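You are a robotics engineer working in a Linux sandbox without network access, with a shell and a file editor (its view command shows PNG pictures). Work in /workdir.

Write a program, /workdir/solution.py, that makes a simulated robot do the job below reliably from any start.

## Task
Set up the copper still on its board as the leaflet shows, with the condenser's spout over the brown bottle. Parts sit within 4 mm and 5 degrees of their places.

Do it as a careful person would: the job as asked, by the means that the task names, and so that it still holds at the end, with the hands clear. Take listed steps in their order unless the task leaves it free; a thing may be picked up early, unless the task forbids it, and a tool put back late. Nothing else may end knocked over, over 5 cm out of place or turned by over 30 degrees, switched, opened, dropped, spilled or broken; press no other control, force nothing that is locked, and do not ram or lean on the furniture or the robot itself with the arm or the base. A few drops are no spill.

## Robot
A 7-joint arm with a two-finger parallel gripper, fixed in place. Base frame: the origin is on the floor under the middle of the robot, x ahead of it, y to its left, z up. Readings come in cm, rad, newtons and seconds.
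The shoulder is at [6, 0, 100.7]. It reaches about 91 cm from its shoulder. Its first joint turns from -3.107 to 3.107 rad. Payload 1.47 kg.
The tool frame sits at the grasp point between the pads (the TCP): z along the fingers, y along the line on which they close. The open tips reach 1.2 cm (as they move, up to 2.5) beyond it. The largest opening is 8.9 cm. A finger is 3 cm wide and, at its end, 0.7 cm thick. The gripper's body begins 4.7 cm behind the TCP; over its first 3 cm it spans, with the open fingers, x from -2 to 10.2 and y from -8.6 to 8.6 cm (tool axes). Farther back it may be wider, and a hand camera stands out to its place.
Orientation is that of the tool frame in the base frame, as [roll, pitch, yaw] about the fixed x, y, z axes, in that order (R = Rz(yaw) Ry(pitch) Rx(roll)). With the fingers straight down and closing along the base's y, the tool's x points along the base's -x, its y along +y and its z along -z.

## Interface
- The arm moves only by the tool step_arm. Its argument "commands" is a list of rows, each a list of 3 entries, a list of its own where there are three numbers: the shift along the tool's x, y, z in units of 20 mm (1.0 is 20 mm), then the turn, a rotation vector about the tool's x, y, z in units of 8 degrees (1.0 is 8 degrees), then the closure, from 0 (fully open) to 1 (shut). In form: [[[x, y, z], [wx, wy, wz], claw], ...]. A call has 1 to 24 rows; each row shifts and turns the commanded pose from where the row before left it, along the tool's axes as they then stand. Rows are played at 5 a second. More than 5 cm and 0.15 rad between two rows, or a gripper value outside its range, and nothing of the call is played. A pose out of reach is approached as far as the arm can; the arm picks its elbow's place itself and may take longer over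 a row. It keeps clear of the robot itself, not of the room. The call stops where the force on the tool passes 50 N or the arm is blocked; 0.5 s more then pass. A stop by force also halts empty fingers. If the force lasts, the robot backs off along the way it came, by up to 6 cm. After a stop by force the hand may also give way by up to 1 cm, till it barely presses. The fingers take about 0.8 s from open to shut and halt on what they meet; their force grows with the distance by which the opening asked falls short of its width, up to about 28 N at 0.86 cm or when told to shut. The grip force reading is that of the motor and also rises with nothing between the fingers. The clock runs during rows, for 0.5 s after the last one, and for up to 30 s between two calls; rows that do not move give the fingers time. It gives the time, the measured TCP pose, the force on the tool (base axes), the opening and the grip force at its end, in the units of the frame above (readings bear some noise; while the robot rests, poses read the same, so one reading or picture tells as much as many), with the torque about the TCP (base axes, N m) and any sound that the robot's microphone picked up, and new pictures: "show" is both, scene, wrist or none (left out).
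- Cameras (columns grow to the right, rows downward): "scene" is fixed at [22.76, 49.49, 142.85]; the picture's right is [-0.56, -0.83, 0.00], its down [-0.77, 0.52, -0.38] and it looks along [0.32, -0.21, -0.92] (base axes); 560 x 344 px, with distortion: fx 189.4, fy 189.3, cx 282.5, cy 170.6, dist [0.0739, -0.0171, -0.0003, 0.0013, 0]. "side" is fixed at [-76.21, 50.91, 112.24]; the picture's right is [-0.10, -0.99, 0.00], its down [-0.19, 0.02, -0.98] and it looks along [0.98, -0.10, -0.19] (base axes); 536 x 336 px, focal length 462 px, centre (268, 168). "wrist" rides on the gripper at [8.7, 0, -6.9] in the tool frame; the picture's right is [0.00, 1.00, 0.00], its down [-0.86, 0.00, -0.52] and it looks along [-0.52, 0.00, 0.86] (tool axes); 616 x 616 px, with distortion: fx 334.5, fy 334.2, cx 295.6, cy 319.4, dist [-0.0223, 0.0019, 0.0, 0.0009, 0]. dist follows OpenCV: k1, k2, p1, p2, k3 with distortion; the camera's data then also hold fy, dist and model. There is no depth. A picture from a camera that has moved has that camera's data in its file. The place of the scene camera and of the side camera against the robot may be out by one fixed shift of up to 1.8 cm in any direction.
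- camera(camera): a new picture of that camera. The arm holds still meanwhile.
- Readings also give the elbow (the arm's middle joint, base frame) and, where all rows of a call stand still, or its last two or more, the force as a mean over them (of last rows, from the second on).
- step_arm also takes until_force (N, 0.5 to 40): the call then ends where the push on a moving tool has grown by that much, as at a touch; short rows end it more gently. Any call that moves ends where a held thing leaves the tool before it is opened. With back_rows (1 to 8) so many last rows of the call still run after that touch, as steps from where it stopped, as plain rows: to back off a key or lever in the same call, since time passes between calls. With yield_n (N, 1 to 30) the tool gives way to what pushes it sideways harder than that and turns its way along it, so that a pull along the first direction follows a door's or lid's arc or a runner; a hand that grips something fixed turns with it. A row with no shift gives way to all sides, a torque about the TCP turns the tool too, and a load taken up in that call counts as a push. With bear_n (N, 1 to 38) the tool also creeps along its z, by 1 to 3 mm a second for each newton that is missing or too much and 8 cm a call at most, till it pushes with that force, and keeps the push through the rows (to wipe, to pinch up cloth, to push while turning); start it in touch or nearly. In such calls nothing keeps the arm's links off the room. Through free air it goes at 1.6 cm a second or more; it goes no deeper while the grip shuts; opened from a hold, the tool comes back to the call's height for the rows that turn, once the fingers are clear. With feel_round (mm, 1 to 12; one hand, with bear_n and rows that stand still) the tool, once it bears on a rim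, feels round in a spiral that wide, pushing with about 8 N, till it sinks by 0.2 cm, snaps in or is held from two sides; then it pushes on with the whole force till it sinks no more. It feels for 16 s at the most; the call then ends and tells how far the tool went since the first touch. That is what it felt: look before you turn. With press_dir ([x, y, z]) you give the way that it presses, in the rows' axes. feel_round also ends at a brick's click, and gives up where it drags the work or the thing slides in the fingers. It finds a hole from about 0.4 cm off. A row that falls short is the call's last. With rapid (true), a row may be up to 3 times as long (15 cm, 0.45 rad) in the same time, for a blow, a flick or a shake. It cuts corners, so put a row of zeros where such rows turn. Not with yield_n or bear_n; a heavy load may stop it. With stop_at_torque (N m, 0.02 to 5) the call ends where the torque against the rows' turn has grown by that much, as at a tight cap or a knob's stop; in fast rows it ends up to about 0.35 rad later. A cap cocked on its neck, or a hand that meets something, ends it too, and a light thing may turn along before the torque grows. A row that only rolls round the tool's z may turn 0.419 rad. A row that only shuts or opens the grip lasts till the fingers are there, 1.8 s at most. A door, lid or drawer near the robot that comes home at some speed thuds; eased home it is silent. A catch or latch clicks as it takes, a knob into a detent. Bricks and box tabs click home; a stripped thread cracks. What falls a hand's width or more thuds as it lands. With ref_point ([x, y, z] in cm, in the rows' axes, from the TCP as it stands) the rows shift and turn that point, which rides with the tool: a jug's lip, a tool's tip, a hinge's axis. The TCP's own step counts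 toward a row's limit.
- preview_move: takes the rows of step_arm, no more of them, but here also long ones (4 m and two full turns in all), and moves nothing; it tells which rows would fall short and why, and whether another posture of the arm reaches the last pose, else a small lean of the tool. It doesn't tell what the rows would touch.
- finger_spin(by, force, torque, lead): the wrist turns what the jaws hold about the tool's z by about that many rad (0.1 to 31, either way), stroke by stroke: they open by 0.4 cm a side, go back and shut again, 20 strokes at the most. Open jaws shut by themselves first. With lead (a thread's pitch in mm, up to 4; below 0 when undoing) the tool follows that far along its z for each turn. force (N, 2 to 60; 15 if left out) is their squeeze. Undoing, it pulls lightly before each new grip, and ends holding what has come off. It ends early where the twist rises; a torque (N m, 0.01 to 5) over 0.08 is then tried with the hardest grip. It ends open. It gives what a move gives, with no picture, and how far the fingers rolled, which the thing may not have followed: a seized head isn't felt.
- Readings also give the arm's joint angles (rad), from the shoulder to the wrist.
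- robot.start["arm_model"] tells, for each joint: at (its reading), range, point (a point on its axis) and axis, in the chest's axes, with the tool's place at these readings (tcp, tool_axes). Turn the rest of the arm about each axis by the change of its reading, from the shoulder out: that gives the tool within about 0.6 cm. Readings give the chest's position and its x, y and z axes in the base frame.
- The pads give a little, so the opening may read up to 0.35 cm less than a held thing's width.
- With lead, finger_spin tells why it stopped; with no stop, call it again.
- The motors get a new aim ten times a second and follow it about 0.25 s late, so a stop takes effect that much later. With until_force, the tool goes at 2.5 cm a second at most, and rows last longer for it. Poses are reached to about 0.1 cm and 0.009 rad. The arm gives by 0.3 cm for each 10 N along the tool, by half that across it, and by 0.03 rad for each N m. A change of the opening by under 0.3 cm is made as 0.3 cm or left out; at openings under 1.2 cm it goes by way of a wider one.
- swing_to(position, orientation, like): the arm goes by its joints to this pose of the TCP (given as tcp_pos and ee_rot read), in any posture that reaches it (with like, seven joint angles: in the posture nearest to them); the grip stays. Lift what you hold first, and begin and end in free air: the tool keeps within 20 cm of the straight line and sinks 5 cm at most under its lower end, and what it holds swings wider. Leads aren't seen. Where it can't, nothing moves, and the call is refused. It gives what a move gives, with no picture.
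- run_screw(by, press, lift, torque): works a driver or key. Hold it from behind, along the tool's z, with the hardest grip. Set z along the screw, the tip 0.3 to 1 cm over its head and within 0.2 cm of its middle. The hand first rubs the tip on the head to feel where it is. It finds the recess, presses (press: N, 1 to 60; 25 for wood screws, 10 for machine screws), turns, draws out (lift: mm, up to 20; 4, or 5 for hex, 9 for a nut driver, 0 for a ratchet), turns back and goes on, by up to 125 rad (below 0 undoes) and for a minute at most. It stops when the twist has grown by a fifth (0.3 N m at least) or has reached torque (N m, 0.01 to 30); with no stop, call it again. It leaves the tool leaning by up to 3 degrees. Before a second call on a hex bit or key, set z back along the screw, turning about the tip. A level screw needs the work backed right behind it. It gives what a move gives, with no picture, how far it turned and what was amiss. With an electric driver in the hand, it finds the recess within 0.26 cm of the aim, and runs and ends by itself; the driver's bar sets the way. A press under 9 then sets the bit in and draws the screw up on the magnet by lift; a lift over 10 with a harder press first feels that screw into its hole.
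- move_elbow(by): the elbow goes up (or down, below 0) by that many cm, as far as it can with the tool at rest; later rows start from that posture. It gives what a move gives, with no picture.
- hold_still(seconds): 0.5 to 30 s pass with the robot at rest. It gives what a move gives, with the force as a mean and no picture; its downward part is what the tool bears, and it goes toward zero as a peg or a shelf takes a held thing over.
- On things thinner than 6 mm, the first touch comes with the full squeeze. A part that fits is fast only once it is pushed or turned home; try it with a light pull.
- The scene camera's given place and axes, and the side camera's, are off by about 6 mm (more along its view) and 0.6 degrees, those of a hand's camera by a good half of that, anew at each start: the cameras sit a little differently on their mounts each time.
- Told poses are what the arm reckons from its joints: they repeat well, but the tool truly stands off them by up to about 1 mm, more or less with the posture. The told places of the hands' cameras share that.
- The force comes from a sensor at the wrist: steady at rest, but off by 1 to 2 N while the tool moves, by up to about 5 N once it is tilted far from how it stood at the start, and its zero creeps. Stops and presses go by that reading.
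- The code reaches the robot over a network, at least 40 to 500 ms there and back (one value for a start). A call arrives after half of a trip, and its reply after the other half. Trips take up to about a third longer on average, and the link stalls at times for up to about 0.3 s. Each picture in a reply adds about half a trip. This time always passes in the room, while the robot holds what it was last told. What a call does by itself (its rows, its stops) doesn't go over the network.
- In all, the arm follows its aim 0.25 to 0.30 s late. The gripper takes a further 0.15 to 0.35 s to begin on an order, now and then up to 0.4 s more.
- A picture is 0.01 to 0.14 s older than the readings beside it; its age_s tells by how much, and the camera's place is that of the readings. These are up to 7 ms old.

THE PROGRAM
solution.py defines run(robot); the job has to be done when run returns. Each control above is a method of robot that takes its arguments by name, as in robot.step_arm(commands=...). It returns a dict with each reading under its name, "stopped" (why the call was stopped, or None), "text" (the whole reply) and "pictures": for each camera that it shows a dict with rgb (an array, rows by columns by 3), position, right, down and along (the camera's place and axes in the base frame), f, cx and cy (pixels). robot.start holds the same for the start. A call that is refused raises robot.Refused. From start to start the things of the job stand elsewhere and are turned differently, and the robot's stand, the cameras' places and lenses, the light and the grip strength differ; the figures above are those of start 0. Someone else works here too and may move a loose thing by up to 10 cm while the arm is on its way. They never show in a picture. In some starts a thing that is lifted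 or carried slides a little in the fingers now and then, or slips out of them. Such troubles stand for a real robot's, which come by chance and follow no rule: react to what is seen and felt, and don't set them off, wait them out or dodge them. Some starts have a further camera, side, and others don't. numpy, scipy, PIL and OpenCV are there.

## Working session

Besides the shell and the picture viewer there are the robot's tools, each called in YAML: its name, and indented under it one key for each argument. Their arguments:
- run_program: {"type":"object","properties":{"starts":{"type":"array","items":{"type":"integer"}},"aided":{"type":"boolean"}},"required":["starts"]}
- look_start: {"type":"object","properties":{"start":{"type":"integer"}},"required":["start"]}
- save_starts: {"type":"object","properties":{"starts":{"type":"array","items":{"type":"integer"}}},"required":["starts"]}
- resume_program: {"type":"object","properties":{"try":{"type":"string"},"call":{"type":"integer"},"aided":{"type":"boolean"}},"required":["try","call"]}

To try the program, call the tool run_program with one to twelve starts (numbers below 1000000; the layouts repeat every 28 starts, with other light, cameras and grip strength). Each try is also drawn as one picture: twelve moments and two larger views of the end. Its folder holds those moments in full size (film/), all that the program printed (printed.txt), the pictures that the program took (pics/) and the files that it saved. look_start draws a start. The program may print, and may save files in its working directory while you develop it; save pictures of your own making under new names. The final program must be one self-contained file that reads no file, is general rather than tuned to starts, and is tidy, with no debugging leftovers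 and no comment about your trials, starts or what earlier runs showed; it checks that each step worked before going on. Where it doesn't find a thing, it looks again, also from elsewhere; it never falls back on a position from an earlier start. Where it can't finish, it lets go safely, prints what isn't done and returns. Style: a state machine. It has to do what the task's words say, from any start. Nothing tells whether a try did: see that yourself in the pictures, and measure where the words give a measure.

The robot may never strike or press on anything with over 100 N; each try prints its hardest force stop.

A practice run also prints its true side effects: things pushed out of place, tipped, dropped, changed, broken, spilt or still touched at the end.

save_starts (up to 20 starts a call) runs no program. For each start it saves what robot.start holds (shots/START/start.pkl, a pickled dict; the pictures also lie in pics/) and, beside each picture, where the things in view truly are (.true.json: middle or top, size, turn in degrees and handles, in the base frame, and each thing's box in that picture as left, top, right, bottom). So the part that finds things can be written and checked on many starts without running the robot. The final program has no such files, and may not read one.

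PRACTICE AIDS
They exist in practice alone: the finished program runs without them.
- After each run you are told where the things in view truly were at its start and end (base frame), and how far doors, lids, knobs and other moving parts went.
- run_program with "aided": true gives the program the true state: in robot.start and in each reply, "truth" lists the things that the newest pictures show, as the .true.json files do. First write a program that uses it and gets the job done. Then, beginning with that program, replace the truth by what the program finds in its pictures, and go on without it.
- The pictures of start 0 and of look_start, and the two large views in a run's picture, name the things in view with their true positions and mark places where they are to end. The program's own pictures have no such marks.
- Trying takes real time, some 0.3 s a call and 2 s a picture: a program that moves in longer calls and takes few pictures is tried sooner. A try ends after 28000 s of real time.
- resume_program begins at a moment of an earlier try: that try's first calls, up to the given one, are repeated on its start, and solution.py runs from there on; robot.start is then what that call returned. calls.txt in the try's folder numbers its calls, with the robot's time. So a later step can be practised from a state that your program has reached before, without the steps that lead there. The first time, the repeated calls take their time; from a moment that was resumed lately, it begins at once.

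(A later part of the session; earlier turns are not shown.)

```bash
cd /workdir; cat src/30_camera.py src/35_calibrate.py src/40_fit.py
```

```text
# ---------------------------------------------------------------------------
# Pictures
# ---------------------------------------------------------------------------

BINS = 12

# How each material looks, in logarithms of the colours. Brightness: mean, spread. Red over green: mean,
# change with brightness, spread. Green over blue: mean, change with brightness, with redness, spread.
PALETTE = np.array([
    [-0.05, 0.27, 0.20, -0.20, 0.06, 0.47, -0.11, 1.2, 0.08],  # WOOD
    [-0.75, 0.32, 0.33, -0.18, 0.08, 0.49, 0.15, 1.3, 0.10],  # WALNUT
    [-0.57, 0.42, 0.73, -0.45, 0.14, 0.77, 0.34, 1.0, 0.17],  # COPPER
    [-0.43, 0.44, 0.33, -0.30, 0.09, 1.19, 0.46, 2.0, 0.27],  # BRASS
    [-1.75, 0.44, 0.14, -0.03, 0.08, 0.19, 0.05, 0.9, 0.08],  # IRON
    [-1.53, 0.46, 0.53, 0.05, 0.17, 0.43, 0.19, 0.5, 0.15],  # GLASS
    [-0.05, 0.40, 0.02, -0.03, 0.07, 0.09, 0.00, 1.2, 0.08],  # PALE
], np.float32)


def sample(image, uv):
    """Values of an image between its pixels; uv has rows and columns of (u, v)."""
    return cv2.remap(image, uv.astype(np.float32), None, cv2.INTER_LINEAR, borderMode=cv2.BORDER_REPLICATE)


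def finger_reach(width):
    """How far the finger tips stand beyond the TCP: they swing on links as they shut."""
    return float(np.sqrt(5.5 ** 2 - (width / 2 - 0.89) ** 2) - 3.0)


class Mount:
    """How far the wrist camera truly sits from where it is said to be."""

    SPREAD = vec(0.006, 0.006, 0.006, 0.3, 0.3, 0.3)

    def __init__(self):
        self.error = np.zeros(6)

    def set(self, error, views):
        self.error = error.copy()
        for view in views:
            view.update()

    def correct(self, told):
        return told @ Pose(self.error[3:], rotation(self.error[:3]))


class View:
    """One picture of the wrist camera."""

    def __init__(self, picture, tool, width, mount):
        self.rgb = np.ascontiguousarray(picture["rgb"])
        u, _, vt = np.linalg.svd(np.array([picture["right"], picture["down"], picture["along"]], float).T)
        self.told = Pose(picture["position"], u @ vt)
        self.K = np.array([[picture["f"], 0, picture["cx"]],
                           [0, picture.get("fy", picture["f"]), picture["cy"]], [0, 0, 1]], float)
        self.dist = np.array(picture.get("dist", np.zeros(5)), float)
        self.tool, self.width, self.mount = tool, width, mount
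        self.maps = {}
        self.update()
        self.free = self.beside_hand()

    def update(self):
        self.pose = self.mount.correct(self.told)

    def imagined(self, tool):
        """What would be in sight with the hand at another pose."""
        view = copy.copy(self)
        view.pose, view.tool = tool @ self.tool.inverse() @ self.pose, tool
        return view

    def project(self, points):
        c = self.pose.local(points)
        depth = np.maximum(c[..., 2], 0.5)
        x, y = np.clip(c[..., 0] / depth, -2, 2), np.clip(c[..., 1] / depth, -2, 2)
        k1, k2, p1, p2 = self.dist[:4]
        r2 = x * x + y * y
        gain = 1 + r2 * (k1 + k2 * r2)
        u = self.K[0, 0] * (x * gain + 2 * p1 * x * y + p2 * (r2 + 2 * x * x)) + self.K[0, 2]
        v = self.K[1, 1] * (y * gain + p1 * (r2 + 2 * y * y) + 2 * p2 * x * y) + self.K[1, 2]
        return np.stack([np.where(c[..., 2] > 0.5, u, -1e3), v], -1)

    def rays(self, uv):
        """Lines of sight through pixels, in the camera's axes."""
        flat = cv2.undistortPoints(np.asarray(uv, float).reshape(-1, 1, 2), self.K, self.dist).reshape(-1, 2)
        return np.c_[flat, np.ones(len(flat))]

    def beside_hand(self):
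        """The pixels that the hand leaves free."""
        free = np.zeros(self.rgb.shape[:2], np.uint8)
        free[3:-3, 3:-3] = 1
        half, tip = self.width / 2, finger_reach(self.width)
        covers = [[(x, y, z) for x in (-2, 2.1) for y in (-5, 5) for z in (-6.5, -4.4)]]
        for side in (-1, 1):
            covers.append([(x, side * (half + y), tip - z) for x in (-1.55, 1.55)
                           for y, z in ((-0.05, -0.1), (0.75, -0.1), (1.15, 1.8), (1.15, 4), (-0.05, 4))])
            covers.append([(x, side * (half + y), tip - z) for x in (-1.9, 1.9)
                           for y, z in ((0, 3.8), (1.4, 3.8), (4, 6.3), (-1.5, 7.3))])
        for cover in covers:
            cv2.fillConvexPoly(free, cv2.convexHull(self.project(self.tool(cover)).astype(np.int32)), 0)
        return cv2.erode(free, np.ones((5, 5), np.uint8)).astype(bool)

    def without(self, *things):
        """The view less the pixels that these things take up."""
        free = self.free.astype(np.uint8)
        for thing in things:
            for solid in thing.shape.solids:
                uv = self.project(thing.pose(solid.surface()[0])).astype(np.int32)
                uv = uv[uv[:, 0] > -1000]
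                for patch in uv[:, None] if isinstance(solid, Tube) or not len(uv) else [uv]:
                    cv2.fillConvexPoly(free, cv2.convexHull(patch), 0)
                    cv2.polylines(free, [cv2.convexHull(patch)], True, 0, 16 if len(patch) == 1 else 9)
        view = copy.copy(self)
        view.free, view.maps = free.astype(bool), {"colours": self.colours()}
        return view

    def pixel(self, uv):
        """Flat index of the nearest pixel."""
        rows, columns = self.free.shape
        return (np.clip(uv[..., 1] + 0.5, 0, rows - 1).astype(np.int32) * columns
                + np.clip(uv[..., 0] + 0.5, 0, columns - 1).astype(np.int32))

    def shows(self, uv):
        return self.free.ravel()[self.pixel(uv)]

    def colours(self):
        """For each pixel, how likely each material is."""
        if "colours" not in self.maps:
            r, g, b = np.log(cv2.GaussianBlur(self.rgb.astype(np.float32), (0, 0), 1.2) + 8).reshape(-1, 3).T
            likeness = []
            for light, light_spread, red, red_slope, red_spread, yellow, slope, red_share, spread in PALETTE:
                brighter, redder = (r + g) / 2 - 5 - light, r - g - red
                apart = ((brighter / light_spread) ** 2 + ((redder - red_slope * brighter) / red_spread) ** 2
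                         + ((g - b - yellow - slope * brighter - red_share * redder) / spread) ** 2)
                likeness.append((1 + apart / 4) ** -3.5 / (light_spread * red_spread * spread))
            self.maps["colours"] = (np.stack(likeness, 1) / (sum(likeness)[:, None] + 0.3)).astype(np.float16)
        return self.maps["colours"]

    def gradients(self):
        """Colour gradients along u and v, as shares of the brightness nearby."""
        if "gradients" not in self.maps:
            image = cv2.GaussianBlur(self.rgb.astype(np.float32), (0, 0), 0.8)
            light = cv2.GaussianBlur(image.mean(2), (0, 0), 5)[..., None] + 30
            self.maps["gradients"] = [cv2.Sobel(image, cv2.CV_32F, *order) / (8 * light)
                                      for order in ((1, 0), (0, 1))]
        return self.maps["gradients"]

    def edges(self):
        """For each of BINS directions, how much more of an edge each pixel is than its surroundings."""
        if "edges" not in self.maps:
            gu, gv = self.gradients()
            uu, vv, uv = (cv2.GaussianBlur((a * b).sum(2), (0, 0), 0.8) for a, b in ((gu, gu), (gv, gv), (gu, gv)))
            strength = np.hypot(uu - vv, 2 * uv)
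            direction = np.arctan2(2 * uv, uu - vv)
            strength = strength / (strength + 0.04 ** 2) * self.free
            layers = []
            for k in range(BINS):
                layer = strength * np.maximum(np.cos(direction - np.float32(2 * np.pi * k / BINS)), 0) ** 3
                layer = (layer - cv2.blur(layer, (21, 21))) * self.free
                layers.append(np.clip(127 * layer, -127, 127).astype(np.int8).ravel())
            self.maps["edges"] = np.array(layers)
        return self.maps["edges"]

    def nearest_edge(self, uv, normal, reach):
        """Offset along the normal to the likeliest edge within reach pixels, and how clear it is."""
        steps = np.arange(-reach - 1, reach + 1.01, 0.5)
        line = uv[:, None] + steps[:, None] * normal[:, None]
        gu, gv = (sample(g, line) for g in self.gradients())
        nu, nv = normal[:, :1, None], normal[:, 1:, None]
        across, along = np.sum((gu * nu + gv * nv) ** 2, 2), np.sum((gv * nu - gu * nv) ** 2, 2)
        profile = np.sqrt(across) * (across / (across + along + 1e-12)) ** 2
        left, centre, right = profile[:, :-2], profile[:, 1:-1], profile[:, 2:]
        clear = centre / (centre + 0.04) * ((centre >= left) & (centre > right))
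        best = np.arange(len(uv)), np.argmax(clear * np.exp(-(steps[1:-1] / reach) ** 2), 1)
        bend = np.minimum(left[best] - 2 * centre[best] + right[best], -1e-9)
        return steps[1:-1][best[1]] + np.clip(0.25 * (left[best] - right[best]) / bend, -0.5, 0.5), clear[best]


# ---------------------------------------------------------------------------
# The camera's mount and the table's height, from spots that several pictures show
# ---------------------------------------------------------------------------

# A finger's edges as the camera sees them, from the middle of the pad's end.
FINGER_EDGES = [((1.1, 0, -0.12), (-1.1, 0, -0.12)), ((-1.4, 0, -0.4), (-1.4, 0, -2.2)),
                ((1.5, 0.3, -0.09), (1.5, 0.55, -0.09))]


def spots(view):
    if "spots" not in view.maps:
        finder = cv2.SIFT_create(1500, contrastThreshold=0.015, enable_precise_upscale=True)
        keys, marks = finder.detectAndCompute(cv2.cvtColor(view.rgb, cv2.COLOR_RGB2GRAY), view.free.astype(np.uint8))
        view.maps["spots"] = (view.rays([key.pt for key in keys]), marks) if len(keys) > 8 else None
    return view.maps["spots"]


def shared_spots(views):
    """For pairs of views, the lines of sight to the spots that both show."""
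    pairs = []
    for a, b in itertools.combinations([view for view in views if spots(view)], 2):
        if norm(a.told.p - b.told.p) > 3:
            found = cv2.BFMatcher().knnMatch(spots(a)[1], spots(b)[1], k=2)
            index = np.array([(best.queryIdx, best.trainIdx) for best, second in found
                              if best.distance < 0.75 * second.distance])
            if len(index) >= 8:
                pairs.append((a, b, spots(a)[0][index[:, 0]], spots(b)[0][index[:, 1]]))
    return pairs


def skew(a, b, from_a, from_b):
    """By how many pixels each two lines of sight miss one another."""
    base = b.pose.p - a.pose.p
    in_a, in_b = np.cross(base, from_b @ b.pose.R.T) @ a.pose.R, np.cross(base, from_a @ a.pose.R.T) @ b.pose.R
    return a.K[0, 0] * np.sum(from_a * in_a, 1) / np.hypot(norm(in_a[:, :2]), norm(in_b[:, :2]))


def meeting_points(a, b, from_a, from_b):
    u, v = unit(from_a @ a.pose.R.T), unit(from_b @ b.pose.R.T)
    across = np.cross(u, v)
    depth = np.sum(np.cross(b.pose.p - a.pose.p, v) * across, 1) / np.maximum(norm(across) ** 2, 1e-9)
    return (a.pose.p + depth[:, None] * u)[(depth > 0) & (norm(across) > 0.15)]


def finger_marks(views, reach):
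    """Points on the open fingers' outline, where the views show them, and the outline's normals there."""
    blend = copy.copy(views[0])
    blend.rgb, blend.maps = np.mean([view.rgb for view in views], 0), {}
    corner = vec(0, blend.width / 2, finger_reach(blend.width))
    marks = []
    for side, edge in itertools.product((-1, 1), FINGER_EDGES):
        points = blend.tool((corner + np.linspace(*edge, 6)) * [1, side, 1])
        uv = blend.project(points)
        normal = np.tile(unit(uv[-1] - uv[0])[::-1] * [1, -1], (len(uv), 1))
        marks.append((points, uv + blend.nearest_edge(uv, normal, reach)[0][:, None] * normal, normal))
    return [np.vstack(column) for column in zip(*marks)]


def calibrate(mount, views):
    """Correct the mount till the views, all taken with the hand open, agree. Returns the spots' places."""
    def misfit(error, chosen, points, uv, normal):
        mount.set(error, views)
        fingers = np.sum((views[0].project(points) - uv) * normal, 1)
        return np.concatenate([skew(*pair) for pair in chosen] + [fingers] * 4 + [error / Mount.SPREAD] * 4)

    pairs, chosen = shared_spots(views), []
    for gate, scale, reach in ((12, 3, 24), (4, 1.2, 10), (2, 0.6, 4), (1.5, 0.5, 3)):
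        kept = [np.abs(skew(*pair)) < gate for pair in pairs]
        chosen = [(a, b, p[keep], q[keep]) for (a, b, p, q), keep in zip(pairs, kept) if keep.sum() >= 8]
        mount.set(least_squares(misfit, mount.error, args=(chosen, *finger_marks(views, reach)),
                                loss="cauchy", f_scale=scale, x_scale=Mount.SPREAD).x, views)
    return np.vstack([np.zeros((0, 3))] + [meeting_points(*pair) for pair in chosen])


def table_height(points):
    """The height at which the spots crowd most, between knee and chest."""
    heights = points[(points[:, 2] > 45) & (points[:, 2] < 100), 2]
    if len(heights) < 10:
        return None
    crowd = np.exp(-((heights[:, None] - heights[::1 + len(heights) // 800]) / 0.5) ** 2).sum(0)
    height = heights[::1 + len(heights) // 800][crowd.argmax()]
    return float(np.median(heights[np.abs(heights - height) < 0.6]))


# ---------------------------------------------------------------------------
# Fitting shapes to pictures
# ---------------------------------------------------------------------------

@dataclass
class Thing:
    shape: Shape
    pose: Pose

    @property
    def centre(self):
        return self.pose(self.shape.centre)

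    @property
    def upright(self):
        return self.pose.lean < rad(1)

    def hides(self, points, eye):
        return self.shape.hides(self.pose.local(points), self.pose.local(eye))

    def distance(self, points, within):
        return self.shape.distance(self.pose.local(points), within)


def in_sight(view, points, others):
    seen = view.shows(view.project(points))
    for other in others:
        if seen.any():
            seen[seen] = ~other.hides(points[seen], view.pose.p)
    return seen


def visible_contour(view, thing, others=()):
    """The contour points that the view should show, in the thing's frame, and their normals in the picture."""
    points, tangents = thing.shape.contour(thing.pose.local(view.pose.p))
    seen = in_sight(view, thing.pose(points), others)
    points, tangents = points[seen], tangents[seen]
    along = unit(view.project(thing.pose(points + 0.02 * tangents)) - view.project(thing.pose(points)))
    return points, along[:, ::-1] * [1, -1]


def moved(pose, change, pivot):
    """A pose shifted by change[:3] and turned about pivot by change[3:]."""
    return pose.turned(rotation(change[3:]), pivot).shifted(change[:3])


def refine(thing, views, slack, others=(), axes=np.eye(3)):
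    """Draw a thing's contour onto the edges nearby.

    slack tells how far it may shift along and turn about each of the axes."""
    spread = np.kron(np.eye(2), axes) * np.asarray(slack, float)
    contours = [(view, *visible_contour(view, thing, others)) for view in views]
    contours = [contour for contour in contours if len(contour[1]) >= 8]
    amount, pose = np.zeros(6), thing.pose
    for reach in (5, 3, 3, 2, 2) if contours else ():
        equations = []
        for view, points, normal in contours:
            placed = pose(points)
            uv = view.project(placed)
            push = np.stack([np.sum((view.project(placed + 0.01 * e) - uv) * normal, 1) for e in np.eye(3)], 1) / 0.01
            equations.append((np.c_[push, np.cross(placed - thing.centre, push)] @ spread,
                              *view.nearest_edge(uv, normal, reach)))
        rows, offsets, clear = (np.concatenate(column) for column in zip(*equations))
        step = np.zeros(6)
        for _ in range(4):
            trust = 0.3 * clear ** 2 / (1 + ((offsets - rows @ step) / (0.35 * reach)) ** 2)
            step = np.linalg.solve(rows.T @ (rows * trust[:, None]) + np.eye(6), rows.T @ (trust * offsets) - amount)
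        amount += step
        pose = moved(thing.pose, spread @ amount, thing.centre)
    return Thing(thing.shape, pose)
```

```bash
cd /workdir; cat src/50_find.py src/55_bench.py
```

```text
# ---------------------------------------------------------------------------
# Finding things
# ---------------------------------------------------------------------------

def edge_match(thing, views, others=(), shifts=np.zeros((1, 3))):
    """How well the thing's contour lies on edges, for each shift of the thing."""
    total, count = np.zeros(len(shifts)), 12
    for view in views:
        points, normal = visible_contour(view, thing, others)
        stride = 1 + len(points) * len(shifts) // 150000
        direction = np.round(np.arctan2(normal[::stride, 1], normal[::stride, 0]) * BINS / np.pi).astype(int) % BINS
        pixels = view.pixel(view.project(thing.pose(points[::stride]) + shifts[:, None]))
        total += stride * view.edges()[direction, pixels].sum(1) / 127
        count += len(points)
    return total / count


def colour_match(thing, views, others=()):
    """How much of the thing's visible face has its own colours."""
    total, count = 0.0, 4.0
    for view in views:
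        points, materials, area = thing.shape.face(thing.pose.local(view.pose.p))
        points = thing.pose(points)
        area = area * in_sight(view, points, others)
        total += area @ view.colours()[view.pixel(view.project(points)), materials]
        count += area.sum()
    return total / count


def match(thing, views, others=()):
    return float(np.sqrt(max(edge_match(thing, views, others)[0], 0) * colour_match(thing, views, others)))


def slide(things, views, others, span, axes=np.eye(3)):
    """Each thing shifted within span to where its contour matches best; the best match first."""
    pixel = min(norm(view.pose.p - things[0].centre) / view.K[0, 0] for view in views)
    step = max(2.2 * pixel, max(span) / (6 if min(span) else 20))
    shifts = np.array(list(itertools.product(*[step * np.arange(-int(half / step), int(half / step) + 1)
                                               for half in span]))) @ axes.T
    scores = np.array([edge_match(thing, views, others, shifts) for thing in things])
    return [Thing(things[i].shape, things[i].pose.shifted(shifts[scores[i].argmax()]))
            for i in np.argsort(-scores.max(1))]


def snap(thing, views, slack, others=(), span=(1.0, 1.0, 0), turns=(0,), axes=np.eye(3), about=UP):
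    """Shift a thing within span and turn it to where its contour matches best, then refine it."""
    turned = [Thing(thing.shape, thing.pose.turned(rotation(about * turn), thing.centre)) for turn in turns]
    return refine(slide(turned, views, others, span, axes)[0], views, slack, others, axes=axes)


def share_in_sight(thing, view, others):
    whole = len(thing.shape.contour(thing.pose.local(view.pose.p))[0])
    return len(visible_contour(view, thing, others)[0]) / max(whole, 1)


def best_views(thing, views, others, count):
    """The views that show most of the thing, and largest."""
    return sorted(views, key=lambda view: -share_in_sight(thing, view, others) / norm(view.pose.p - thing.centre))[:count]


def attitudes(shape):
    """Rotations that cover all the ways in which the shape can be turned."""
    step = rad(9 if shape is PIPE else 15)
    spins = np.arange(40) * step if shape is PIPE else [0]
    angles = [(spin, lean, yaw) for lean in np.arange(0, np.pi + 0.01, step) for spin in spins
              for yaw in np.linspace(0, 2 * np.pi, 1 + int(2 * np.pi * abs(np.sin(lean)) / step), endpoint=False)]
    return Rotation.from_euler("zyz", angles).as_matrix()


class Evidence:
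    """Cells in a box above the table, and how much each looks like each material from all sides."""

    def __init__(self, views, frame, size, cell):
        self.frame, self.cell = frame, cell  # the frame lies in a lower corner of the box
        cells = frame(np.stack(np.meshgrid(*[np.arange(0, side, cell) for side in size], indexing="ij"), -1))
        total, count = np.float32(0.5 * np.log(0.1)), 0.5
        for view in views:
            uv = view.project(cells)
            seen = view.shows(uv)[..., None]
            total = total + np.log(view.colours()[view.pixel(uv)].astype(np.float32) + 0.1) * seen
            count = count + seen
        likeness = (np.exp(total / count) - 0.1) * np.clip(count / 2 - 0.25, 0, 1) ** 2
        self.likeness = np.ascontiguousarray(likeness.transpose(3, 0, 1, 2), np.float32)

    @staticmethod
    def probes(shape, lowest):
        """Points that should have the shape's colours (weight above 0) and points round it that should not.

        lowest tells how far the surface at such a point may face down."""
        rows = []
        for material in np.unique(shape.materials):
            own = np.flatnonzero((shape.materials == material) & (shape.normals[:, 2] >= lowest))
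            chosen = np.random.default_rng(0).permutation(own)[:50]
            points, normals = shape.skin[chosen], shape.normals[chosen]
            halo = points + 1.4 * normals
            for group, weight in ((points - 0.2 * normals, 1.0), (halo[shape.distance(halo, 1.0) > 0.9], -0.5)):
                rows += [(*point, material, weight * np.sqrt(len(own)) / len(chosen)) for point in group]
        rows = np.array(rows, np.float32)
        return rows[:, :3], rows[:, 3].astype(int), rows[:, 4] / np.maximum(rows[:, 4], 0).sum()

    def padded(self, shape):
        """The likenesses with more cells all round, enough to hold the shape, and how many those are."""
        rim = int((norm(np.ptp(shape.bounds.box, axis=0)) + 2) / self.cell) + 1
        wider = np.pad(self.likeness, [(0, 0), (rim, rim), (rim, rim), (0, 0)], mode="edge")
        return np.pad(wider, [(0, 0)] * 3 + [(rim, rim)]), rim

    def standing(self, shape, height, spins, count):
        """The likeliest things of that shape that stand upright at that height."""
        (padded, rim), (rows, columns, _) = self.padded(shape), self.likeness.shape[1:]
        points, materials, weights = self.probes(shape, -0.5)
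        poses, scores = [Pose.upright(UP * height, 2 * np.pi * i / spins) for i in range(spins)], []
        for pose in poses:
            cells = np.round(pose(points) / self.cell).astype(int) + rim
            scores.append(sum(weight * padded[material, i:i + rows, j:j + columns, k]
                              for (i, j, k), material, weight in zip(cells.tolist(), materials, weights)))
        scores, found, reach = np.array(scores), [], int(np.ceil(1.6 / self.cell))
        least = max(0.3 * scores.max(), 0.02)
        while len(found) < count and scores.max() > least:
            r, i, j = np.unravel_index(scores.argmax(), scores.shape)
            found.append(Thing(shape, self.frame @ poses[r].shifted(self.cell * vec(i, j, 0))))
            alike = [shape is not BOARD or abs(wrap(pose.yaw - poses[r].yaw)) < rad(30) for pose in poses]
            scores[alike, max(i - reach, 0):i + reach + 1, max(j - reach, 0):j + reach + 1] = 0
        return found

    def tumbled(self, shape, count):
        """For each of the likeliest places, the likeliest things of that shape in any attitude."""
        (padded, rim), size = self.padded(shape), np.ptp(shape.bounds.box, axis=0) / self.cell
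        points, materials, weights = self.probes(shape, -1.0)
        anchor, turns = vec(6.05, 0, 7.55) if shape is PIPE else shape.centre, attitudes(shape)
        strides = np.array(padded.strides) // padded.itemsize
        steps = (np.round((points - anchor) @ turns.transpose(0, 2, 1) / self.cell).astype(int) + rim) @ strides[1:]
        steps += materials * strides[0]
        tint = np.tensordot(np.bincount(materials, np.maximum(weights, 0), len(PALETTE)), self.likeness, 1)
        inner, outer = (gaussian_filter(tint, share * size.min(), mode="nearest") for share in (0.25, 0.7))
        blobs = (inner - 1.4 * outer).ravel()
        cells, groups = np.indices(tint.shape).reshape(3, -1).T, []
        for _ in range(2 * count):
            near = np.flatnonzero(norm(cells - cells[blobs.argmax()]) < 0.5 * norm(size) + 1)
            spots = cells[near[np.argsort(-blobs[near])[:80 if shape is PIPE else 250]]]
            blobs[near] = -1
            scores = np.array([padded.take(steps + spot @ strides[1:]) @ weights for spot in spots])
            best = np.argsort(-scores.max(0))[:70]
            poses = [self.frame @ Pose(self.cell * spots[scores[:, i].argmax()], turns[i]) @ Pose(-anchor) for i in best]
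            groups.append((scores.max(), [Thing(shape, pose) for pose in poses]))
        groups.sort(key=lambda group: -group[0])
        return [things for score, things in groups[:count] if score > max(0.3 * groups[0][0], 0.02)]


# ---------------------------------------------------------------------------
# What is known of the table
# ---------------------------------------------------------------------------

# How far a fit may shift along, and turn about, x, y and z.
STANDING = (0.5, 0.5, 0, 0, 0, 0)
STANDING_KEYED = (0.5, 0.5, 0, 0, 0, 0.08)
PERCHED = (0.3, 0.3, 0.3, 0, 0, 0.03)
TUMBLED = (0.5, 0.5, 0.5, 0.15, 0.15, 0.15)
IN_HAND = (0.1, 0.03, 0.1, 0.003, 0.02, 0.003)
UNMOVED = (0.03, 0.03, 0.03, 0, 0, 0)
# How well a fit has to match the pictures.
SURE, LIKELY, DOUBTFUL = 0.38, 0.28, 0.2
OUTLINED = 0.24  # by its edges alone, as in deep shade
PLAY = 0.08  # how far a part may be set off the middle of its base
FALLEN = rad(25)


def find_board(views, height, around):
    """The board's pose, or None."""
    evidence = Evidence(views, Pose(around * [1, 1, 0] + vec(-60, -60, height)), (120, 120, 11.5), 0.9)
    boards = [snap(board, views, (1, 1, 0.7, 0, 0, 0.06), span=(1.4, 1.4, 1.0), turns=rad([-4, -2, 0, 2, 4]))
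              for board in evidence.standing(BOARD, 0, 60, 3)]
    best = max(boards, key=lambda board: match(board, views), default=None)
    return best.pose if best and match(best, views) > 0.38 else None


def clarity(fit, views, others):
    return edge_match(fit, views, others)[0] * np.sqrt(colour_match(fit, views, others))


def support(fit, views, others):
    """How much of the pictures a fit accounts for; for telling fits of the same thing apart."""
    length = sum(len(visible_contour(view, fit, others)[0]) for view in views)
    return length * max(edge_match(fit, views, others)[0] - 0.05, 0) * np.sqrt(colour_match(fit, views, others))


def slid(thing, view, downs, others, loose):
    """The best fit of a thing in the fingers that may have slid one of the ways down; if loose, swung too."""
    hand = view.tool
    pivot, turns = hand(UP * finger_reach(view.width)), rad([-10, -5, 0, 5, 10] if loose else [0])
    swung = [thing.pose.turned(rotation(hand.R[:, 1] * turn), pivot) for turn in turns]
    fits = []
    for down, far in itertools.product(downs, np.arange(0, 1.9, 0.3)):
        rough = [Thing(thing.shape, pose.shifted(far * down)) for pose in swung]
        best = slide(rough, [view], others, (0.5 if loose else 0.2, 0, 0.2), hand.R)[0]
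        fits.append(refine(best, [view], IN_HAND, others, hand.R))
    return max(fits, key=lambda fit: clarity(fit, [view], others))


def shown(fit, views, others):
    """Whether the views bear out a fit of a thing that is expected there."""
    return match(fit, views, others) > DOUBTFUL or edge_match(fit, views, others)[0] > OUTLINED


def settle(rough, views, others):
    """The best fit that comes of rough guesses at one place; an upright one in case of doubt."""
    others = [other for other in others if other.distance(rough[0].centre, 20.0) < 20]
    views = best_views(rough[0], views, others, 6)
    fits = [refine(refine(thing, views, TUMBLED, others), views, TUMBLED, others)
            for thing in slide(rough, views[:3], others, (0.9, 0.9, 0.9))[:6]]
    fit = max(fits, key=lambda fit: support(fit, views, others))
    if fit.pose.lean > FALLEN:
        return fit
    righted = Thing(fit.shape, fit.pose.turned(turn_onto(fit.pose.axis, UP), fit.centre))
    righted = snap(righted, views, PERCHED, others, (0.6, 0.6, 0.3))
    return fit if support(fit, views, others) > 1.1 * support(righted, views, others) else righted


def with_spout(body, views, others):
    """The cup whose body is given, turned so that its spout lies where the views show it."""
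    poses = [body.pose @ Pose.upright((0, 0, 0), yaw) for yaw in rad(np.arange(0, 360, 6))]
    tints = [colour_match(Thing(SPOUT, pose), views, [body, *others]) for pose in poses]
    poses = [poses[i] @ Pose.upright((0, 0, 0), yaw) for i in np.argsort(tints)[-3:] for yaw in rad([-2, 0, 2])]
    return Thing(CUP, max(poses, key=lambda pose: match(Thing(SPOUT, pose), views, [body, *others])))


class Bench:
    """The board, what stands round it, and the parts whose places are known."""

    def __init__(self, frame):
        self.things = {}
        self.fixed = set(FITTINGS)  # what is in its place for good
        self.shaken = {"thermometer"}  # parts that may not stand upright
        self.cluttered = True  # whether unknown things may stand on the table
        self.set_board(frame)
        self.set_leaflet(frame @ Pose((6, -10, 0), rotation(vec(0, LEAFLET_LEAN, 0))))

    def set_board(self, frame):
        self.frame = frame
        self.things.update({name: Thing(shape, frame @ Pose(at)) for name, (shape, at) in FITTINGS.items()})

    def set_leaflet(self, pose):
        self.things.update(leaflet=Thing(LEAFLET, pose), foot=Thing(LEAFLET_FOOT, Pose.upright(pose.p, pose.yaw)))

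    def others(self, *names):
        return [thing for name, thing in self.things.items() if name not in names]

    def obstacles(self, *names):
        ground = CLUTTER if self.cluttered else TABLE
        return self.others(*names) + [Thing(ground, self.frame), Thing(SURROUNDINGS, self.frame)]

    def missing(self):
        return [part for part in PARTS.values() if part.name not in self.things]

    def loose(self):
        return [name for name in PARTS if name not in self.fixed]

    def bases(self, part):
        return ("head", "coil") if part.shape is PIPE else (part.base,)

    def place(self, part):
        """Where the part belongs, given where its base stands."""
        base = self.things[part.base].pose
        if part.shape is PIPE:
            head, coil = (self.things[name].pose(UP * self.things[name].shape.height) for name in self.bases(part))
            yaw = np.arctan2(*(coil - head)[1::-1])
            middle = (head + coil) / 2 * [1, 1, 0] + UP * (base.p[2] + part.seat)
            return Pose.upright(middle - level(yaw, PIPE_SPAN / 2), yaw)
        if part.shape is DIAL:
            return Pose.upright(base(WELL + UP * part.seat))
        root, foot = part.base, base(UP * part.seat)
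        while root in PARTS:
            root = PARTS[root].base
        off = (self.things[root].pose.p - foot) * [1, 1, 0]  # the play in each joint serves to keep the stack plumb
        return Pose.upright(foot + unit(off) * min(norm(off), PLAY), self.frame.yaw - np.pi / 2)

    def in_place(self, part, leeway=rad(4)):
        pose, place = self.things[part.name].pose, self.place(part)
        off, turn = pose.p - place.p, abs(wrap(pose.yaw - place.yaw)) * part.shape.keyed
        return norm(off[:2]) < 0.55 and abs(off[2]) < 0.4 and pose.lean < rad(5) and turn < leeway

    def without(self, *names):
        bench = copy.copy(self)
        bench.things = {name: thing for name, thing in self.things.items() if name not in names}
        return bench

    def with_placed(self, names):
        """The bench as it will be with these parts in their places."""
        bench = self.without(*names)
        for name in names:
            bench.things[name] = Thing(PARTS[name].shape, bench.place(PARTS[name]))
        return bench

    def at_turn_of(self, name):
        return self.with_placed(self.loose()[:self.loose().index(name)])

    def free_spots(self, part, robot):
        """Points on the table where the part can wait without being in the way, the best first."""
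        spots = self.frame(list(itertools.product(np.arange(-17, 14, 2.5), np.arange(-31, 32, 2.5), [0])))
        above = spots[:, None] + UP * vec(1.5, 5, 9, 15, 23)[:, None]
        around = self.others(part.name) + self.with_placed(PARTS).others() + [Thing(SURROUNDINGS, self.frame)]
        room = np.min([thing.distance(above, 13.0).min(1) for thing in around], 0)
        to_edge = np.abs(self.frame.local(spots)[:, None, :2] - TABLE.bounds.box[:, :2]).min((1, 2))
        room = np.minimum(room, to_edge + 5)
        order = np.argsort(0.15 * np.abs(norm((spots - robot)[:, :2]) - 52) - room)
        return [spots[i] for i in order if room[i] > norm(part.shape.skin - part.shape.centre).max() + 0.5]

    def stands(self, part, robot):
        """Poses in which the part can wait upright."""
        if part.name in RACKED:
            return [self.things["rack"].pose @ pose for pose in RACKED[part.name]]
        return [Pose(spot) for spot in self.free_spots(part, robot)[:13:4]]

    def berths(self, part, pose, robot):
        """Poses in which the part, now at that pose, can wait lying crosswise to the robot."""
        lying, poses = Pose(R=rotation(vec(np.copysign(np.pi / 2, pose.R[2, 1]), 0, 0))), []
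        lying = lying.shifted(-lying(part.shape.centre) * [1, 1, 0] - UP * lying(part.shape.skin)[:, 2].min())
        for spot, turn in itertools.product(self.free_spots(part, robot)[:13:4], rad([-90, 90, -130])):
            toward = np.arctan2(*(robot - spot)[1::-1]) - np.arctan2(*lying.axis[1::-1])
            poses.append(Pose.upright(spot, toward + turn) @ lying)
        return poses

    def measure_fixtures(self, views):
        board = snap(Thing(BOARD, self.frame), views, (1, 1, 0.7, 0, 0, 0.04), span=(0.8, 0.8, 0.8))
        self.set_board(board.pose)
        self.set_leaflet(snap(self.things["leaflet"], views, (0.5, 0.5, 0, 0, 0, 0.03), [board],
                              span=(3, 7, 0), turns=rad(np.arange(-5, 6))).pose)

    def refitted(self, name, views):
        """The known thing fitted to new views, or None if they don't show it near its place."""
        thing, others = self.things[name], self.others(name)
        slack = TUMBLED if not thing.upright else STANDING_KEYED if thing.shape.keyed else STANDING
        fit = snap(thing, views, slack, others, (0.5, 0.5, 0))
        return fit if shown(fit, views, others) else None

    def relocated(self, name, views):
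        """As refitted, for views from several sides and a part that may have come to rest askew or on something."""
        thing, others = self.things[name], self.others(name)
        turns = [np.zeros(3)] + [level(way, lean) for way in rad(np.arange(0, 360, 45)) for lean in rad([10, 20])]
        rough = [Thing(thing.shape, thing.pose.turned(rotation(thing.pose.R @ turn), thing.centre)) for turn in turns]
        fit, plain = settle(rough, views, others), self.refitted(name, views)
        if plain and support(fit, views, others) < 1.1 * support(plain, views, others):
            return plain
        return fit if shown(fit, views, others) else None

    def gone(self, names, views):
        """Those of the things that the views should show but don't."""
        showing = {name: [view for view in views if share_in_sight(self.things[name], view, self.others(name)) > 0.7]
                   for name in names if name in self.things}
        return [name for name, own in showing.items() if own and not self.refitted(name, own)]

    def standing_guesses(self, part, evidence, views):
        """Fits of an upright part where the evidence is best, and at its place."""
        known, shape = self.others(), CUP_BODY if part.shape is CUP else part.shape
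        if shape is PIPE:
            fits = [snap(thing, views, STANDING_KEYED, self.hiding(thing), turns=rad([-3, 0, 3]))
                    for thing in evidence.standing(PIPE, -RACK.bounds.box[0, 2], 60, 3)]
        else:
            rough = evidence.standing(shape, 0, 1, 6)
            rough += [thing for thing in evidence.standing(shape, PLANK.height, 1, 6)
                      if self.things["plank"].distance(thing.pose.p, 1.0) < 0.3]
            fits = [snap(thing, views, STANDING, known) for thing in rough]
        if all(name in self.fixed for name in self.bases(part)):
            fits.append(snap(Thing(shape, self.place(part)), views, STANDING, known, span=(0.3, 0.3, 0)))
        return fits

    def any_guesses(self, part, evidence, views):
        """Fits of a part that may also lie, lean or rest on something; one for each place."""
        others, found = self.others(), []
        fits = [settle(rough, views, others)
                for rough in evidence.tumbled(CUP_BODY if part.shape is CUP else part.shape, 3)]
        fits += self.standing_guesses(part, evidence, views)
        for fit in sorted(fits, key=lambda fit: -support(fit, views, self.hiding(fit)) * (1 + 0.1 * fit.upright)):
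            if all(norm(fit.centre - other.centre) > 2.5 for other in found):
                found.append(fit)
        return found

    def hiding(self, guess):
        """What may hide a guess from view."""
        return self.others() + [Thing(RACK, guess.pose)] * (guess.shape is PIPE and "rack" not in self.things)

    def evidence(self, views, near):
        """What the views show besides the known things, all over the table or near a point."""
        low, high = TABLE.bounds.box[:, :2] + [[0.5], [-0.5]]
        if near is not None:
            middle = np.clip(self.frame.local(near)[:2], low, high)
            low, high = np.maximum(low, middle - 11), np.minimum(high, middle + 11)
        views = [view.without(*self.others("plank", "big ring", "small ring")) for view in views]
        return Evidence(views, self.frame @ Pose((*low, 0)), (*(high - low), 12.5), 0.6)

    def taken(self, thing):
        """Whether a loose part is known to stand at the thing's place."""
        return any(name in PARTS and name not in self.fixed and other.shape is not STOVE
                   and norm((thing.centre - other.centre)[:2]) < 2.2 for name, other in self.things.items())

    def overlaps(self, thing):
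        skin = thing.pose(thing.shape.skin)
        return self.taken(thing) or any(np.mean(other.distance(skin, 0.0) < -0.3) > 0.15 for other in self.others())

    def accept(self, part, thing, views):
        if thing.shape is STOVE and thing.pose.lean > rad(135):  # it looks the same either way up
            thing = Thing(STOVE, thing.pose @ from_below(STOVE.height))
        self.things[part.name] = with_spout(thing, views, self.others()) if thing.shape is CUP_BODY else thing
        if part.shape is PIPE and "rack" not in self.things:
            self.things["rack"] = Thing(RACK, thing.pose)

    def search(self, views, needed=SURE, near=None):
        """Look for the missing parts, first standing, then fallen. Returns the doubtful finds, the best first."""
        options = []
        for last in (False, False, True):
            parts = [part for part in self.missing() if last or part.name not in self.shaken]
            evidence, guesses = parts and self.evidence(views, near), self.any_guesses if last else self.standing_guesses
            options = [(match(thing, views, self.hiding(thing)), part, thing)
                       for part in parts for thing in guesses(part, evidence, views)]
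            options.sort(key=lambda option: -option[0])
            for score, part, thing in options:
                if score > needed and part.name not in self.things and not self.overlaps(thing):
                    self.accept(part, thing, views)
        return [(part, thing) for score, part, thing in options
                if score > DOUBTFUL and part.name not in self.things and not self.overlaps(thing)]
```

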